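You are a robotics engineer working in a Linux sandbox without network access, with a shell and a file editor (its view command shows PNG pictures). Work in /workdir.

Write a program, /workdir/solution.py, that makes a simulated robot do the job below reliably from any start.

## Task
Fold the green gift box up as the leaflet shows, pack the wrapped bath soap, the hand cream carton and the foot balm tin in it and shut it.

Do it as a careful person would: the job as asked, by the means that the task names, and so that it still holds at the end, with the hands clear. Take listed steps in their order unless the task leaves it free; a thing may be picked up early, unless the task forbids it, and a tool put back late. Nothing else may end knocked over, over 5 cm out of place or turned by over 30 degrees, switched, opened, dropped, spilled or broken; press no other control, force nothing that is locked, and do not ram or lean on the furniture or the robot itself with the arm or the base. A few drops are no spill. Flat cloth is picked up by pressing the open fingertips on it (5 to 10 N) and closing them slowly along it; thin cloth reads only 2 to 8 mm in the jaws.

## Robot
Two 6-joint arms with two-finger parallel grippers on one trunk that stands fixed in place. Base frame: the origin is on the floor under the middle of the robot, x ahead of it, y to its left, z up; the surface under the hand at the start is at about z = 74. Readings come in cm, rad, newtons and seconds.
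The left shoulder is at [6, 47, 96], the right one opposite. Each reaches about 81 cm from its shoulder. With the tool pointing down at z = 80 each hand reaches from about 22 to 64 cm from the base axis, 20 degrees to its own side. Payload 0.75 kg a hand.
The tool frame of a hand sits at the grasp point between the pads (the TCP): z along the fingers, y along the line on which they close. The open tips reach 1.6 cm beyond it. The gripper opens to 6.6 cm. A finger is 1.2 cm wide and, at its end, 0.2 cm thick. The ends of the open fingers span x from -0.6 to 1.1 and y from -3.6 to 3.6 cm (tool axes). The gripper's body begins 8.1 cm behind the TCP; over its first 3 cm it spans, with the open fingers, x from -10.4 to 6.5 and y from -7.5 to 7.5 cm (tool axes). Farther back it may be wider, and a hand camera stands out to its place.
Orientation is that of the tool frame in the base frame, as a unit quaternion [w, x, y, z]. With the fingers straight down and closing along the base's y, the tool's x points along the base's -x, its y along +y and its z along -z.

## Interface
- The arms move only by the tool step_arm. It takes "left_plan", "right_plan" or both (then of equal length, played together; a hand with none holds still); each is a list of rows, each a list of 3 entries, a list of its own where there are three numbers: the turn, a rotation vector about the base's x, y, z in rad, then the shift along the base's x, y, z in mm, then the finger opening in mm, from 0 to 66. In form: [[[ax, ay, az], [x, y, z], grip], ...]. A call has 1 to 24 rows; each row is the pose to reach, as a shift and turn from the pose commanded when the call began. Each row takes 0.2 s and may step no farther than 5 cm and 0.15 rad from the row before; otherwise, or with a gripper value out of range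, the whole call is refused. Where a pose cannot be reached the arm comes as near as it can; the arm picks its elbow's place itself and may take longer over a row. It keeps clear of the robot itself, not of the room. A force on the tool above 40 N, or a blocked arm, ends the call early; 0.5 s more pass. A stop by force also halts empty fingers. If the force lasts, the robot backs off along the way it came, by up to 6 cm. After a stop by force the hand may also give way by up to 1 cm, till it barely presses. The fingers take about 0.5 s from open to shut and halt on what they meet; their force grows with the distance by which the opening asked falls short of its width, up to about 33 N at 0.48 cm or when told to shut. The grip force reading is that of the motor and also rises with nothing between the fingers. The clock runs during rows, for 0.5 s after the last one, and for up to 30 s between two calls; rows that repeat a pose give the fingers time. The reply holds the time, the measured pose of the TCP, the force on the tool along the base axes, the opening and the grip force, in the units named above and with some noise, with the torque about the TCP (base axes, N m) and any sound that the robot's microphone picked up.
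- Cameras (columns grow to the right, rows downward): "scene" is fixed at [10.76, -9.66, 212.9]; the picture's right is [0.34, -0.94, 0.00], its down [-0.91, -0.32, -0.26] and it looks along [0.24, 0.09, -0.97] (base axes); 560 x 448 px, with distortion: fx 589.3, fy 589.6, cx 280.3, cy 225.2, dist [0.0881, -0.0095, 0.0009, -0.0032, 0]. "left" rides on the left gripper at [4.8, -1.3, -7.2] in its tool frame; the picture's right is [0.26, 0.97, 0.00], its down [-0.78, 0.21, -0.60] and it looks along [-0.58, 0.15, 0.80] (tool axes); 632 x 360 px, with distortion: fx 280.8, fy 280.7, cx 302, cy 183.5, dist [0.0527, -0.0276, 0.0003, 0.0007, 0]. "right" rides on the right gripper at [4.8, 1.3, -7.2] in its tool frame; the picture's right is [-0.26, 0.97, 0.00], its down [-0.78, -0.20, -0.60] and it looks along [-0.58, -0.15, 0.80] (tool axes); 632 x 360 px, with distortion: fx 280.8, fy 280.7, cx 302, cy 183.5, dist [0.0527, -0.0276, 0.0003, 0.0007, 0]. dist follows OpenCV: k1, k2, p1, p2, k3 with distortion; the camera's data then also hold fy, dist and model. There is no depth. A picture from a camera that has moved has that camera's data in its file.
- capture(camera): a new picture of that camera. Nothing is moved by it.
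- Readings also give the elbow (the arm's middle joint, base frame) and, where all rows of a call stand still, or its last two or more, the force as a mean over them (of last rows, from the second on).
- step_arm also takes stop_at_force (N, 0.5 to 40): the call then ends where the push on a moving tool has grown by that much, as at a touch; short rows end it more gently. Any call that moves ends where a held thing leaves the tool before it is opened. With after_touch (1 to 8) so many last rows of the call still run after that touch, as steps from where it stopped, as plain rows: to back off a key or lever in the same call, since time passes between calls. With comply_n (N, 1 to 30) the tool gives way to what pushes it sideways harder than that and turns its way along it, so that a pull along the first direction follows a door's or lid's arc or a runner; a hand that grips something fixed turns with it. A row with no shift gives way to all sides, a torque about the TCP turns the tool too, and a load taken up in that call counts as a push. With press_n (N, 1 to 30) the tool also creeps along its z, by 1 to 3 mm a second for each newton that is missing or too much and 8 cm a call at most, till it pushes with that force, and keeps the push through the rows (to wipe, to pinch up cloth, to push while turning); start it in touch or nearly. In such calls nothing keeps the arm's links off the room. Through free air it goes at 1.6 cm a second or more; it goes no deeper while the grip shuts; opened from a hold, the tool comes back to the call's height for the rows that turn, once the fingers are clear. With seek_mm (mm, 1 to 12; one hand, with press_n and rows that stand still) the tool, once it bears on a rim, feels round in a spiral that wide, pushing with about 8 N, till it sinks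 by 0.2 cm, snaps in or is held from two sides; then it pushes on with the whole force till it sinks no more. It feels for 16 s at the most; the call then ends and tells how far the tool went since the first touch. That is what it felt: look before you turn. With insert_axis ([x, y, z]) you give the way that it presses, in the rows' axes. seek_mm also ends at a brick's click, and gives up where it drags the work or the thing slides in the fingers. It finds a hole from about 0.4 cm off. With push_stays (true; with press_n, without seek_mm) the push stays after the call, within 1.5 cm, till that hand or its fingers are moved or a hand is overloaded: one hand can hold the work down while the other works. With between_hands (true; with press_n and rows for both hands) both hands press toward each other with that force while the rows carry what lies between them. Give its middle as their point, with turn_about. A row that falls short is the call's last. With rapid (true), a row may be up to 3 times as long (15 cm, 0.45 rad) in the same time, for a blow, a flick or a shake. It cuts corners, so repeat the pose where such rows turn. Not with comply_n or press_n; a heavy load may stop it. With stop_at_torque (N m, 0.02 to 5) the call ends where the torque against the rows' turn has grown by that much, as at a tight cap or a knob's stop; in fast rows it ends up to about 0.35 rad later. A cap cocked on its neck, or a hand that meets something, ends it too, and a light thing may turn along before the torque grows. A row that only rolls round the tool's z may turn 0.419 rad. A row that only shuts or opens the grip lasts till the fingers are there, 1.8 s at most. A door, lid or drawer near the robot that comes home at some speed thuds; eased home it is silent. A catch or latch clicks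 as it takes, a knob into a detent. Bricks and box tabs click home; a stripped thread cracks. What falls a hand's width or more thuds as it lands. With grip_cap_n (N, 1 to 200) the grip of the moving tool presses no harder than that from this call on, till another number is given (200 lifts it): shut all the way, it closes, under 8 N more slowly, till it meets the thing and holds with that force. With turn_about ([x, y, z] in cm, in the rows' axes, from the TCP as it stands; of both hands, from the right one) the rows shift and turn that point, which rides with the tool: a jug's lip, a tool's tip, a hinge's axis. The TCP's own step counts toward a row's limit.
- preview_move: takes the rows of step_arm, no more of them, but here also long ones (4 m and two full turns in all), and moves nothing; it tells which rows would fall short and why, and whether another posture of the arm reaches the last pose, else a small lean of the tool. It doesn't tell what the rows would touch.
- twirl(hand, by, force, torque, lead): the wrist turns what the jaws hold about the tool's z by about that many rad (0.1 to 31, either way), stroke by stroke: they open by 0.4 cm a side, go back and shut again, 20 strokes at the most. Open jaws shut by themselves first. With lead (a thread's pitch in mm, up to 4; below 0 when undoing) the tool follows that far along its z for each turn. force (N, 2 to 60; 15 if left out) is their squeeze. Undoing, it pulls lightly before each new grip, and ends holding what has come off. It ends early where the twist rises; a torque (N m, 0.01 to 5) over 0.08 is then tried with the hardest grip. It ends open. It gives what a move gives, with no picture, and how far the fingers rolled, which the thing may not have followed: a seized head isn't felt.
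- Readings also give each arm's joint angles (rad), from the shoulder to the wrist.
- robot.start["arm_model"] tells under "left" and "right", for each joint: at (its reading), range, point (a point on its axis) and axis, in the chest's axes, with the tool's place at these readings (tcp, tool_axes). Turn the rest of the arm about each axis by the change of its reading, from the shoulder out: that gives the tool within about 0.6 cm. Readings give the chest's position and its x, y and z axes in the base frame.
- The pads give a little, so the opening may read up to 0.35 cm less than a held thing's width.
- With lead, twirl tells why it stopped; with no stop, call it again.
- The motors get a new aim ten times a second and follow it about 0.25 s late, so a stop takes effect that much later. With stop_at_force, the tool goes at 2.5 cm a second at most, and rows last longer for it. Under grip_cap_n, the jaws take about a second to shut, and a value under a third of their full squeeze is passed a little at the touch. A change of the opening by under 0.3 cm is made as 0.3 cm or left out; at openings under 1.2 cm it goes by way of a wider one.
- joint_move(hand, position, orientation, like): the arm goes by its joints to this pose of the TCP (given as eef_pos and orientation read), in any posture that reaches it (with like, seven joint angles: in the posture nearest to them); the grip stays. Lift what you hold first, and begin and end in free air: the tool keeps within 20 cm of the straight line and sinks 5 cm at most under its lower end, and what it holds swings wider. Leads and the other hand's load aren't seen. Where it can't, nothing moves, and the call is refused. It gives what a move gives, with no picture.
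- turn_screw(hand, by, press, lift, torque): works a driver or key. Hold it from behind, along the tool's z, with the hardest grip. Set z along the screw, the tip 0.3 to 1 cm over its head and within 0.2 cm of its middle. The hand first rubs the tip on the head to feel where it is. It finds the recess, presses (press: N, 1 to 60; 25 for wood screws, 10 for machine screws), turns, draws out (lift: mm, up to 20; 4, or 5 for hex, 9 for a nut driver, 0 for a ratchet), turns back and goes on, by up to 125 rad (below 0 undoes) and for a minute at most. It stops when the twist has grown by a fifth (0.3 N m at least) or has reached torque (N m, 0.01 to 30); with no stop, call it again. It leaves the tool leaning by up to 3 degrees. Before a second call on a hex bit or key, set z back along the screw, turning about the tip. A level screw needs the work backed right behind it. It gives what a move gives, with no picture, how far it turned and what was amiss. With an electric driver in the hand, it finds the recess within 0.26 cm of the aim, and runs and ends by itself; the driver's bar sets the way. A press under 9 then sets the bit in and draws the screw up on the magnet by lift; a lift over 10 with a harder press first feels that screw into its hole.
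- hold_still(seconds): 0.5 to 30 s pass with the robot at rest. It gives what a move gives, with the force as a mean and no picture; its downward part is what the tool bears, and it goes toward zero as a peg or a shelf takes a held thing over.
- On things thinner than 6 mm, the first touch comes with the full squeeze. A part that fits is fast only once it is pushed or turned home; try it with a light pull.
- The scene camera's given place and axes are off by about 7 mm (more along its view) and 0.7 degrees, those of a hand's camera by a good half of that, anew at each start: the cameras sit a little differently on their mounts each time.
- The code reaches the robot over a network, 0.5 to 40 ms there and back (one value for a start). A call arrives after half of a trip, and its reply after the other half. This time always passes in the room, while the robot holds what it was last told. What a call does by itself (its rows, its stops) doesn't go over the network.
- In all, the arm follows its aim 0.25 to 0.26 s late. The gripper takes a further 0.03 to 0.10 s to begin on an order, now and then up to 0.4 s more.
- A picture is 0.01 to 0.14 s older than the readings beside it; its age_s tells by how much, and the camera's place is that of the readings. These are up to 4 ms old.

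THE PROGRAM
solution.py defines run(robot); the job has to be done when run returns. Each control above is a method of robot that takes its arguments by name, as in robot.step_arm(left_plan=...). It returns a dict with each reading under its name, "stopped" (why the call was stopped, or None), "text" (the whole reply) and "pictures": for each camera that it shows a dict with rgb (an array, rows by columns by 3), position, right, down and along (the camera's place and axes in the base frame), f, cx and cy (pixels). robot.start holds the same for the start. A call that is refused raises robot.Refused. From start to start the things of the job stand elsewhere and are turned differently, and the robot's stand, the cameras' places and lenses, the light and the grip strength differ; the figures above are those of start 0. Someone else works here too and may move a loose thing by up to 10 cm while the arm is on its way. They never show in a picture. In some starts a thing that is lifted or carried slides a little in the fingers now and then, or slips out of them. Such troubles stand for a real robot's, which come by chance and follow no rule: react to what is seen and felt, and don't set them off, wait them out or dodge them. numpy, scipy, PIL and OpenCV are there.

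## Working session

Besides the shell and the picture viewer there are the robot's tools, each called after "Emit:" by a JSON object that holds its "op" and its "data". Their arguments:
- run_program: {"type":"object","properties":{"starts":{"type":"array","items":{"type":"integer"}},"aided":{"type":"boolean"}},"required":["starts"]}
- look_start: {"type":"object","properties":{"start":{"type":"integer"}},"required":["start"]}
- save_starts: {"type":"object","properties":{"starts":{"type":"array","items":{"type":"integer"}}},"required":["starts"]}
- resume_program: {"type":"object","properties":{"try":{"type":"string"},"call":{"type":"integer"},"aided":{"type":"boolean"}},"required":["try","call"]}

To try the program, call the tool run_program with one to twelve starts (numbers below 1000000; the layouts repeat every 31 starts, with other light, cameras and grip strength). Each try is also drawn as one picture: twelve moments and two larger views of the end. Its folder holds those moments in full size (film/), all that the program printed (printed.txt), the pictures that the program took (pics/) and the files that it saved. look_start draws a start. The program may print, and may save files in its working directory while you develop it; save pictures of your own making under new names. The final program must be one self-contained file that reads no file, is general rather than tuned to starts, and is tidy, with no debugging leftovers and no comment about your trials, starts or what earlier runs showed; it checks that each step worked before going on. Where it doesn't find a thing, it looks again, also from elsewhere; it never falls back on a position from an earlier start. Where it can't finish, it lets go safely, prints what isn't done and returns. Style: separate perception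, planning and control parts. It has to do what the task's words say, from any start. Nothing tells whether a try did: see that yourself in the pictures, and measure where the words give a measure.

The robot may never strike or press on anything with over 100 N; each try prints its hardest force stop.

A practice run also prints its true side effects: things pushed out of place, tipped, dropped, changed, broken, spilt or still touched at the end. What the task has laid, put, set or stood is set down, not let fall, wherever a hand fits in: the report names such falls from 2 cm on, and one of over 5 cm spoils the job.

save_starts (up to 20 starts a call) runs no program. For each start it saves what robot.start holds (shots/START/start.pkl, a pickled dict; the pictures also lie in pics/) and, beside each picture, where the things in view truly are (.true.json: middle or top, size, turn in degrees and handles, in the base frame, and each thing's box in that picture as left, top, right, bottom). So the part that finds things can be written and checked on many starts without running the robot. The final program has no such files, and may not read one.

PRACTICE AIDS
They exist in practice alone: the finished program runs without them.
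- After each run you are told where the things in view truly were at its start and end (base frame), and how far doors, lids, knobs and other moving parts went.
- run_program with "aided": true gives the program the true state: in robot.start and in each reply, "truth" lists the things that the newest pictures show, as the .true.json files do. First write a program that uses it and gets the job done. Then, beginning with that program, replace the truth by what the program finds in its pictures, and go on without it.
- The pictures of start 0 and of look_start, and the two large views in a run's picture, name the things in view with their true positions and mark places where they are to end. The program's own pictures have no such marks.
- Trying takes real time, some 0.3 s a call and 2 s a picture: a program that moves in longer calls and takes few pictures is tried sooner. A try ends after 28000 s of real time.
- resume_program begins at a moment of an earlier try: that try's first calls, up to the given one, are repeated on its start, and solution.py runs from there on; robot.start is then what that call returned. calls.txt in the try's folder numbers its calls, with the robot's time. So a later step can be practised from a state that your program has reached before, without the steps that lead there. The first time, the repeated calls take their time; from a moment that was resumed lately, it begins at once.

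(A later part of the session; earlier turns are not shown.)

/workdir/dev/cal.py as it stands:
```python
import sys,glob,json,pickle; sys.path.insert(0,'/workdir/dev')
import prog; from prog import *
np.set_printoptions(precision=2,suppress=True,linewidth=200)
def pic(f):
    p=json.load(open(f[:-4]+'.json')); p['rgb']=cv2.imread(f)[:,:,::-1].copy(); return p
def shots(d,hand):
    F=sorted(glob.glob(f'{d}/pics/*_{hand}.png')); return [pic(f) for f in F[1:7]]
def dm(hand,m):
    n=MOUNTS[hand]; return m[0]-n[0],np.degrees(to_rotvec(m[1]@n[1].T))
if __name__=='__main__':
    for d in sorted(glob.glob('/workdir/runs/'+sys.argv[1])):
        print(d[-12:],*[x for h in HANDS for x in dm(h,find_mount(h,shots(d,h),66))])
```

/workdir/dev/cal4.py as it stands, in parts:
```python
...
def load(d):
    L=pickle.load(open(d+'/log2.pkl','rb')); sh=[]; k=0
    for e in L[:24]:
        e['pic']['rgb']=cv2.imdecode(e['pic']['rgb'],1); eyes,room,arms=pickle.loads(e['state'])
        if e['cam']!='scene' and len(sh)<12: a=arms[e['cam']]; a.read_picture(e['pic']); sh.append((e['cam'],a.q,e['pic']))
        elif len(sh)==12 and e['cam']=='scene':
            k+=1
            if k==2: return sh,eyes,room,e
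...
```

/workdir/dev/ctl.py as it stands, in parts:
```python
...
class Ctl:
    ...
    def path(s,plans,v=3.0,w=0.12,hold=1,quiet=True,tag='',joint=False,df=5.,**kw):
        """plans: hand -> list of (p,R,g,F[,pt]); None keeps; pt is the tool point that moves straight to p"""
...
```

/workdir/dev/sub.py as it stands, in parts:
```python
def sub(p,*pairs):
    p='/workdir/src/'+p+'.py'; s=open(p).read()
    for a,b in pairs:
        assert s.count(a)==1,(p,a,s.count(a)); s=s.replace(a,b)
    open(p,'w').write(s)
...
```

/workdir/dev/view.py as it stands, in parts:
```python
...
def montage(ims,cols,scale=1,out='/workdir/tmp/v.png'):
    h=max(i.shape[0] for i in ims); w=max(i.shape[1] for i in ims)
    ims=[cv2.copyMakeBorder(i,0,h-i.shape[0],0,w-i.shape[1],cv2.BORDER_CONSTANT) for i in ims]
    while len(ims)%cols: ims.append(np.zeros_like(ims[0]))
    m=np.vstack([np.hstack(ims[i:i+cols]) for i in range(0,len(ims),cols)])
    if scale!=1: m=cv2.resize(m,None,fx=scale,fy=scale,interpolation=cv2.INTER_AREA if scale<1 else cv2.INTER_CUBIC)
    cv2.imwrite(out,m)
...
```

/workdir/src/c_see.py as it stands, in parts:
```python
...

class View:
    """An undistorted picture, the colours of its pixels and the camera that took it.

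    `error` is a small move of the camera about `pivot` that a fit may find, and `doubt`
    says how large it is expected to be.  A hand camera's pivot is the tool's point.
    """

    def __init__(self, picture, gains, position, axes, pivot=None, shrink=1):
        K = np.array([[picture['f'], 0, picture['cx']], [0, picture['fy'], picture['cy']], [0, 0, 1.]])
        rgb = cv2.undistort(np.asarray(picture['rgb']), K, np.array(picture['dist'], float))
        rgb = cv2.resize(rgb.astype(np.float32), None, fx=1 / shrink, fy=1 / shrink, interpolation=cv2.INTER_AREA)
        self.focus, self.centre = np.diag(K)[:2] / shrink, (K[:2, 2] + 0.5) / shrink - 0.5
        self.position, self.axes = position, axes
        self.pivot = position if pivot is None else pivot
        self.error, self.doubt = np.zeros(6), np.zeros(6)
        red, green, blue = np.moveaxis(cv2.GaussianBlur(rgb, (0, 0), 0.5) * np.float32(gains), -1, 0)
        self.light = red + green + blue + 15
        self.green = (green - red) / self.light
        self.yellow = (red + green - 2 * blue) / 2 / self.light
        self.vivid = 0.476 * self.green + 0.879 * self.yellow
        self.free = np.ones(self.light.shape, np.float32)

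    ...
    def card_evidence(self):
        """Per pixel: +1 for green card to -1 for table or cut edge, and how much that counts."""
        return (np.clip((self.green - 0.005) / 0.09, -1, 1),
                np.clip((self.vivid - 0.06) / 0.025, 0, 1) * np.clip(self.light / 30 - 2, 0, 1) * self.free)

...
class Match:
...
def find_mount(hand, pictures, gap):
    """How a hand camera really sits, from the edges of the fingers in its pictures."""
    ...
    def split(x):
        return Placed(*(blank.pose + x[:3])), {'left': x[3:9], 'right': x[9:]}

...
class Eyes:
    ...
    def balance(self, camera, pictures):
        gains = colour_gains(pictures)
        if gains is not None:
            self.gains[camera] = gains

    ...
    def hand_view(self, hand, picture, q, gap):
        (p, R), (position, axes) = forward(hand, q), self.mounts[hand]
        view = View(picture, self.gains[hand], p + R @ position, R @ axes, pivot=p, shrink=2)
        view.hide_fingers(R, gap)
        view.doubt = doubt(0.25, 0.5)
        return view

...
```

View /workdir/tmp/v.png

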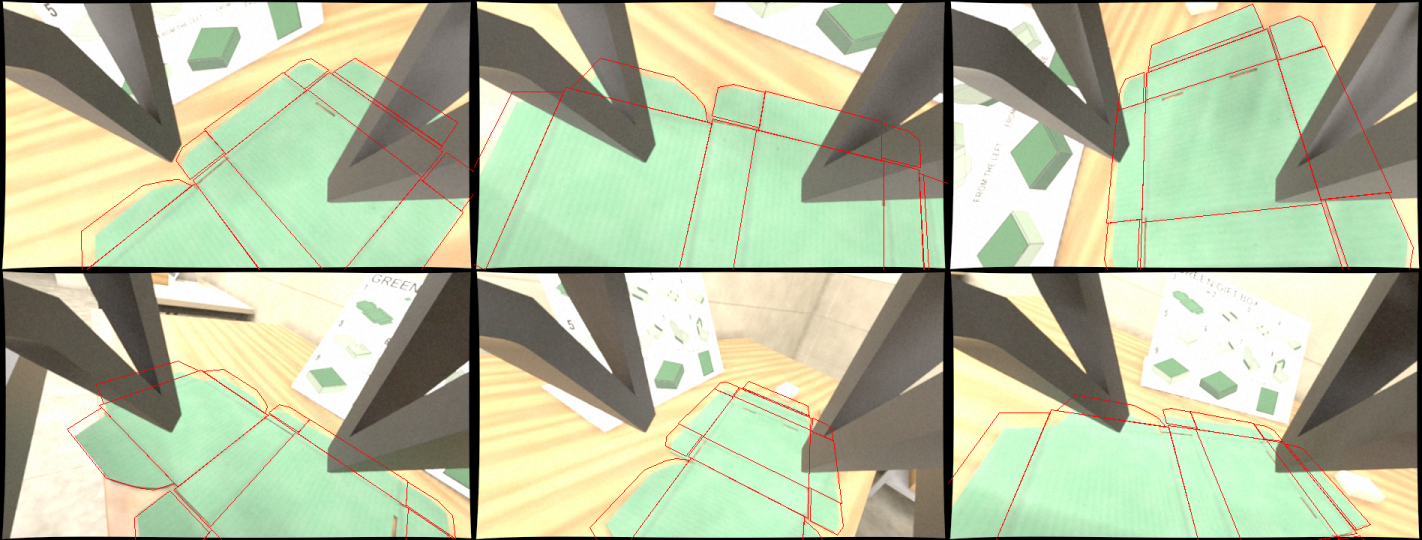

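```bash
cd /workdir && cat > dev/cal6.py <<'E'
import sys; sys.path.insert(0,'/workdir/dev')
from cal4 import *
from view import montage,bright
sh,eyes,room,e=load(glob.glob('/workdir/runs/'+sys.argv[1])[0]); ims=[]; hand=sys.argv[2]
P=[p for h,_,p in sh if h==hand]; eyes.balance(hand,P); eyes.mounts[hand]=find_mount(hand,P,66); print(eyes.gains[hand])
for h,q,p in [s for s in sh if s[0]==hand][1:6:2]:
    v=eyes.hand_view(hand,p,q,66); s,w=v.card_evidence()
    ims.append(cv2.resize(np.asarray(p['rgb'])[::-1,::-1,::-1],None,fx=.5,fy=.5,interpolation=cv2.INTER_AREA))
    ims.append(np.dstack([0*s,np.clip(s*w,0,1)*255,np.clip(-s*w,0,1)*255]).astype(np.uint8)[::-1,::-1])
    ims.append(np.dstack([np.clip(127+s*127,0,255)]*3).astype(np.uint8)[::-1,::-1])
    rgb=np.asarray(p['rgb']).reshape(-1,3).astype(int); wood=rgb[(rgb[:,0]-rgb[:,2]>50)&(rgb[:,0]>rgb[:,1])]; card=rgb[rgb[:,1]-rgb[:,0]>25]
    print('wood',np.percentile(wood,[10,50,90],axis=0).tolist(),'card',np.percentile(card,[10,50,90],axis=0).tolist())
montage(ims,3,1.3)
E
python3 dev/cal6.py 139_start395 left; grep -n "GLARE" src/*.py
```

```text
[0.98 1.03 0.98]
wood [[249.0, 198.0, 129.0], [255.0, 225.0, 146.0], [255.0, 250.0, 164.0]] card [[151.0, 215.0, 158.0], [166.0, 236.0, 174.0], [176.0, 249.0, 184.0]]
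wood [[226.0, 188.0, 133.0], [254.0, 228.0, 157.0], [255.0, 251.0, 185.0]] card [[135.0, 189.0, 139.0], [158.0, 224.0, 165.0], [172.0, 243.0, 179.0]]
wood [[244.0, 202.0, 133.0], [254.0, 239.0, 156.0], [255.0, 253.0, 193.0]] card [[155.0, 219.0, 160.0], [179.0, 252.0, 187.0], [190.0, 255.0, 197.0]]
src/c_see.py:4:GLARE = 560
src/c_see.py:409:    glare = (view.light > GLARE) & (view.vivid < 0.03) & (view.free > 0)
```

View /workdir/tmp/v.png

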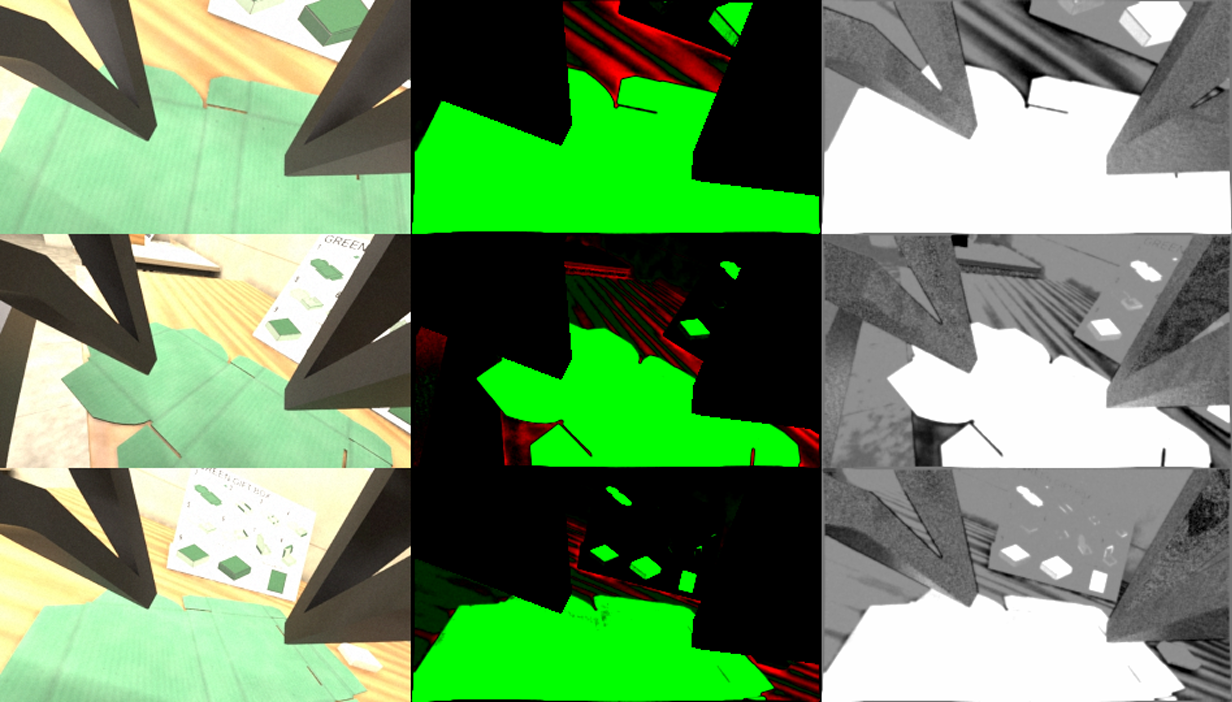

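```bash
cd /workdir && sed -n '/^def find_leaflet/,/^class Eyes/p' src/c_see.py; ls dev | tr '\n' ' '
```

```text
def find_leaflet(views):
    """The pose in which the sheet best covers paper and its margin does not, or None."""
    def patch(across, heights):
        return np.array([(z * Leaflet.SLOPE - (z == 0) * 1.2, y, z) for y in across for z in heights])

    sheet = patch(np.linspace(-20, 20, 13), (1, 2.5, 8, 14, 20, 25))
    margin = np.vstack([patch(np.linspace(-20, 20, 21), (0,)), patch((-22.2, 22.2), np.linspace(1, 25, 12))])
    points, shares = np.vstack([sheet, margin]), np.r_[[1 / len(sheet)] * len(sheet), [-1 / len(margin)] * len(margin)]
    papers = [cv2.morphologyEx(pale(v).astype(np.float32), cv2.MORPH_CLOSE, np.ones((9, 9))) for v in views]
    best, reach = np.array([68., 8., 0.]), np.array([32., 52., 60.])
    for step, blur in ((2.5, 4), (1., 2), (0.4, 1)):
        axes = [np.arange(-r, r + 0.01, s) + b for b, r, s in zip(best, reach, (step, step, 3 * step))]
        poses = np.stack(np.meshgrid(*axes), -1).reshape(-1, 3).astype(np.float32)
        spots = points @ np.swapaxes(turn(UP, poses[:, 2]), 1, 2) + np.c_[poses[:, :2], [TABLE] * len(poses)][:, None]
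        score = 0
        for view, paper in zip(views, papers):
            evidence = cv2.GaussianBlur((paper - view.wood()) * view.free, (0, 0), blur)
            score += cv2.remap(evidence, view.project(spots).astype(np.float32), None, cv2.INTER_LINEAR) @ shares
        best, reach = poses[score.argmax()], 2 * np.array([step, step, 3 * step])
    return Leaflet(*best) if score.max() > 0.6 else None


def good_masks(view, name):
    """The pixels of a good's colour; and the same with the glare beside them, if there is any."""
    if name == 'tin':
        mask = (view.yellow < -0.035) & (view.green > 0.015) & (view.light > 120)
    elif name == 'carton':
        mask = (view.green < -0.015 - np.maximum(view.vivid, 0.015)) & (view.vivid < 0.045) & (view.light > 170)
    else:
        mask = pale(view) & (view.yellow > 0.03)
    mask = binary_opening(mask & (view.free > 0), np.ones((2, 2)))
    glare = (view.light > GLARE) & (view.vivid < 0.03) & (view.free > 0)
    grown = binary_propagation(mask, mask=mask | glare)
    return [mask, grown] if grown.sum() > 1.1 * mask.sum() else [mask]


def find_good(view, name, allowed):
    """A good's pose from its colour and outline, or None; `allowed(point)` limits where."""
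    closing = max(3, int(0.9 * view.focus[0] / (view.position[2] - TABLE)))
    found = []
    for outline in (outline for mask in good_masks(view, name) for outline in blobs(mask, closing)[:8]):
        top = view.on_level(outline[:, 0], TABLE + GOOD_HEIGHT)[:, :2].astype(np.float32)
        middle, (a, b), yaw = cv2.minAreaRect(top)
        good = Good(name, *middle, yaw if a > b else yaw + 90)
        if not 0.35 < a * b / good.length / good.width < 3 or not allowed(good.origin):
            continue
        patch = filled(view, outline)
        around = (cv2.dilate(patch, np.ones((4 * closing + 1,) * 2)) - patch) * view.free * (view.light > 100)
        if (around * (np.abs(view.green) > 0.05) * (view.vivid > 0.05)).sum() < 0.3 * around.sum():
            continue
        evidence = (2 * patch - 1, np.maximum(patch, (view.vivid > 0.07) | (name == 'tin')) * view.free)
        match = Match(view, evidence, good, 25)
        for shade in (0, GOOD_HEIGHT)[:1 + (name == 'soap')]:
            fit = fit_pose([match], Good(name, *good.pose, shade), 3, 1e-7 if name == 'tin' else 30, (3, 3, 2, 2, 1, 1))
            found.append((wrong_share([match], fit), fit))
    share, good = min(found, key=lambda f: f[0], default=(1, None))
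    return good if share < 0.2 else None


class Eyes:
__pycache__ aided.py build.py cal.py cal2.py cal3.py cal4.py cal5.py cal6.py ctl.py ends.py feas.py feas2.py goods.py gtest.py gv.py hcmp.py herr.py htest.py lg.sh lib.py lidtest.py lint.py looks.py model.py ov.py pics.py prog.py prog_old.py replay.py rs.sh sh.sh skills.py solution_v0.py st.py stub.py sub.py svtest.py tfree.py tfront.py tlook.py tpull.py traw.py tres.py tshut.py tstick.py tswing.py ttest.py ttilt.py v2.py view.py vis.py wrap.py x_hook.py 
```

```bash
cd /workdir && python3 - <<'E'
import glob,cv2,numpy as np
D={d.split('start')[1]:d for d in sorted(glob.glob('runs/1[2-5]*')) if glob.glob(d+'/pics/000_scene.png') and len(glob.glob(d+'/pics/*_right.png'))>7}
out=[]
for s,d in D.items():
    r=[]
    for c in ('scene','left','right'):
        F=sorted(glob.glob(f'{d}/pics/*_{c}.png'))[1:7]; v=[]
        for f in F:
            im=cv2.imread(f)[::3,::3].astype(int); w=(im[...,2]-im[...,0]>45)&(im[...,2]>=im[...,1]-3); v.append(((im[...,2]>248)&w).sum()/max(w.sum(),1))
        r.append(np.mean(v) if v else 0)
    if max(r)>0.03: out.append((d,np.round(r,2)))
print(len(D)); [print(*o) for o in out]
E
```

```text
97
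runs/128_start377 [0.  0.  0.1]
runs/134_start386 [0.   0.01 0.43]
runs/139_start389 [0.   0.01 0.1 ]
runs/139_start394 [0.   0.   0.04]
runs/139_start395 [0.   0.86 0.01]
runs/148_start411 [0.  0.1 0. ]
runs/148_start417 [0.05 0.01 0.01]
runs/149_start427 [0.01 0.03 0.  ]
runs/150_start435 [0.   0.13 0.  ]
runs/150_start440 [0.   0.   0.05]
runs/152_start472 [0.   0.   0.03]
```

```bash
cd /workdir && cp dev/prog.py dev/prog_old.py && python3 - <<'E'
import sys; sys.path.insert(0,'dev')
from sub import *
sub('c_see',("""        rgb = cv2.undistort(np.asarray(picture['rgb']), K, np.array(picture['dist'], float))
        rgb = cv2.resize(rgb.astype(np.float32), None, fx=1 / shrink, fy=1 / shrink, interpolation=cv2.INTER_AREA)
""","""        rgb = unclipped(cv2.undistort(np.asarray(picture['rgb']), K, np.array(picture['dist'], float)))
        rgb = cv2.resize(rgb, None, fx=1 / shrink, fy=1 / shrink, interpolation=cv2.INTER_AREA)
"""),
('class View:','''def unclipped(rgb):
    """A picture in which overexposed wood has its red back, judged by its green and blue."""
    red, green, blue = np.moveaxis(rgb.astype(np.float32), -1, 0)
    wood = (red > 248) & (green - blue > 45)
    return np.dstack([np.where(wood, np.maximum(red, green + 0.7 * (green - blue)), red), green, blue])


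class View:'''))
E
python3 dev/build.py; grep -n "^def pale" -A6 src/c_see.py; cat dev/gtest.py | head -50; python3 dev/cal4.py 139_start395 | tail -1; python3 dev/cal6.py 139_start395 left >/dev/null; cp tmp/v.png tmp/v1.png; python3 dev/cal5.py 139_start395 left > /dev/null; python3 - <<'E'
import cv2,numpy as np
a,b=cv2.imread('/workdir/tmp/v.png'),cv2.imread('/workdir/tmp/v1.png'); cv2.imwrite('/workdir/tmp/v.png',cv2.resize(a,None,fx=.85,fy=.85,interpolation=cv2.INTER_AREA))
E
```

```text
379:def pale(view):
380-    """Pixels that are as light as paper, judged by the table's wood."""
381-    paper = 1.2 * np.median(view.light[view.wood()]) if view.wood().any() else 400
382-    return (view.light > paper) & (np.abs(view.green + 0.015) < 0.04) & (view.yellow < 0.115)
383-
384-
385-def find_leaflet(views):
"""goods finder on logged views: old vs new"""
import sys; sys.path.insert(0,'/workdir/dev'); sys.path.insert(0,'/workdir/tmp')
from gv import *
import prog_old
def test(run,start):
    for e,room,v in views(run,start,None):
        if e['tag'] or not room.table or e['n']<32: continue
        v.hide(outsides(room.box, v.position, *PANELS), v.green > 0.05)
        for n,full in NAMES.items():
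            t=e['truth'].get(full)
            if not t or t['n']!=e['n'] or t['centre'][2]>75.6: continue
            c=np.array(t['centre']); px=v.project(c+[0,0,1.1]); H,W=v.light.shape
            if not(10<px[0]<W-10 and 10<px[1]<H-10) or v.free[int(px[1]),int(px[0])]==0 or (e['cam']!='scene' and norm(c-v.position)>26): continue
            out=[]
            for m in (prog_old,prog):
                g=m.find_good(v,n,lambda p:norm((p-c)[:2])<14)
                out.append(-1 if g is None else norm(g.pose[:2]-c[:2]))
            yield (start,e['n'],e['cam'],n,*np.round(out,1))
if __name__=='__main__':
    R=[]
    for a in sys.argv[1:]:
        for d in glob.glob(f'/workdir/runs/{a}*'):
            r=re.search(r'(\d+)_start(\d+)',d); R+=test(int(r[1]),int(r[2]))
    for cam in ('scene','hand'):
        for n in NAMES:
            A=np.array([r[4:] for r in R if r[3]==n and (r[2]=='scene')==(cam=='scene')])
            print(cam,n,len(A),'miss',(A<0).sum(0),'>1.3',(A>1.3).sum(0),'med',np.median(A,0))
    for r in R:
        if abs(r[4]-r[5])>0.4 or (r[2]!='scene' and not 0<=r[5]<1): print(*r)
('139_start395', array([ 0.23, -0.1 , -0.36]), array([ 0.95,  0.26, -0.33, -1.62, -0.87,  0.85]), array([-0.53,  0.05, -0.25,  1.54, -0.  , -1.45]), [('l0', 4.5), ('l1', 3.1), ('l2', 2.5), ('l3', 2.7), ('l4', 0.9), ('l5', 2.1), ('r0', 2.1), ('r1', 0.9), ('r2', 2.8), ('r3', 0.8), ('r4', 1.7), ('r5', 1.6)], 6.2850815859999996)
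```

View /workdir/tmp/v.png

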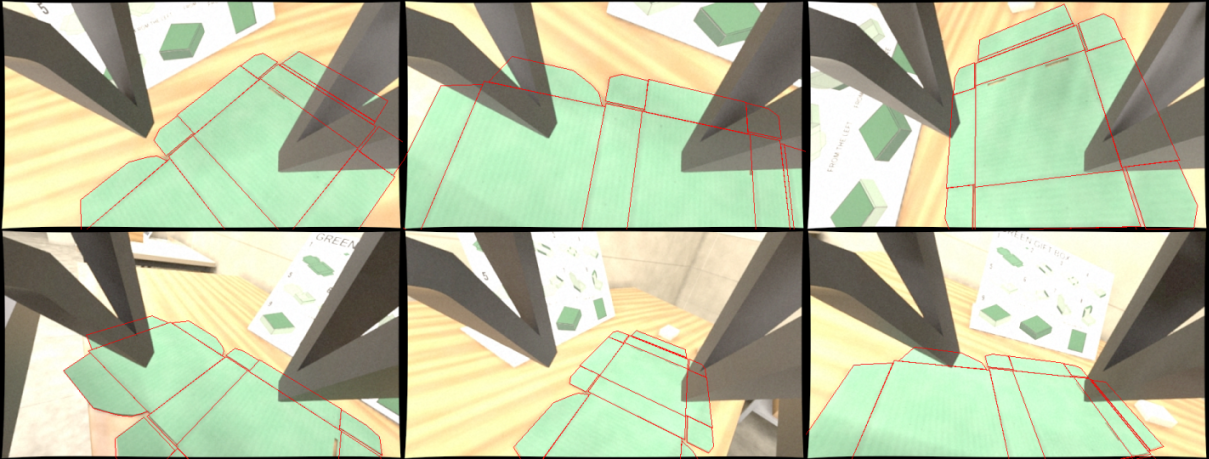

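```bash
cd /workdir; ls; ls src dev; wc -l src/*; diff <(cat solution.py) dev/prog.py
```

```text
dev
pics
runs
shots
solution.py
src
src_109
src_121
src_124
src_134
src_147
src_148
src_152
start0
tmp
dev:
__pycache__
aided.py
build.py
cal.py
cal2.py
cal3.py
cal4.py
cal5.py
cal6.py
ctl.py
ends.py
feas.py
feas2.py
goods.py
gtest.py
gv.py
hcmp.py
herr.py
htest.py
lg.sh
lib.py
lidtest.py
lint.py
looks.py
model.py
ov.py
pics.py
prog.py
prog_old.py
replay.py
rs.sh
sh.sh
skills.py
solution_v0.py
st.py
stub.py
sub.py
svtest.py
tfree.py
tfront.py
tlook.py
tpull.py
traw.py
tres.py
tshut.py
tstick.py
tswing.py
ttest.py
ttilt.py
v2.py
view.py
vis.py
wrap.py
x_hook.py

src:
a_head.py
b_model.py
c_see.py
d_plan.py
e_control.py
f_skills.py
g_job.py
    94 src/a_head.py
   284 src/b_model.py
   493 src/c_see.py
   556 src/d_plan.py
   199 src/e_control.py
   335 src/f_skills.py
   473 src/g_job.py
  2434 total
407a408,414
> def unclipped(rgb):
>     """A picture in which overexposed wood has its red back, judged by its green and blue."""
>     red, green, blue = np.moveaxis(rgb.astype(np.float32), -1, 0)
>     wood = (red > 248) & (green - blue > 45)
>     return np.dstack([np.where(wood, np.maximum(red, green + 0.7 * (green - blue)), red), green, blue])
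> 
> 
417,418c424,425
<         rgb = cv2.undistort(np.asarray(picture['rgb']), K, np.array(picture['dist'], float))
<         rgb = cv2.resize(rgb.astype(np.float32), None, fx=1 / shrink, fy=1 / shrink, interpolation=cv2.INTER_AREA)
---
>         rgb = unclipped(cv2.undistort(np.asarray(picture['rgb']), K, np.array(picture['dist'], float)))
>         rgb = cv2.resize(rgb, None, fx=1 / shrink, fy=1 / shrink, interpolation=cv2.INTER_AREA)
641a649,652
> def sampled(layer, pixels):
>     return map_coordinates(layer, [pixels[..., 1], pixels[..., 0]], order=1, mode='nearest')
> 
> 
654c665,674
<     for reach in (28, 20, 10, 5, 3, 3):
---
>     pixels = view.project(spots)
>     normals = (view.project(ahead) - pixels)[:, ::-1] * (1, -1)
>     normals *= (np.sign(((pixels - view.project(within)) * normals).sum(1)) / norm(normals))[:, None]
> 
>     shifts = np.array(list(itertools.product(np.arange(-1.8, 1.81, 0.1), repeat=3)))
>     usual, shifted = gaussian_filter(np.mean(np.log(lights), axis=0), 2), view.project(spots - shifts[:, None])
>     rises = sampled(usual, shifted + 3 * normals) - sampled(usual, shifted - 3 * normals)
>     view.error[:3] = shifts[np.minimum(rises, 0.5).sum(1).argmax()]
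> 
>     for reach in (10, 5, 3, 3):
656,657d675
<         normals = (view.project(ahead) - pixels)[:, ::-1] * (1, -1)
<         normals *= (np.sign(((pixels - view.project(within)) * normals).sum(1)) / norm(normals))[:, None]
662c680
<             level = map_coordinates(light, [lines[..., 1], lines[..., 0]], order=1, mode='nearest')
---
>             level = sampled(light, lines)
```

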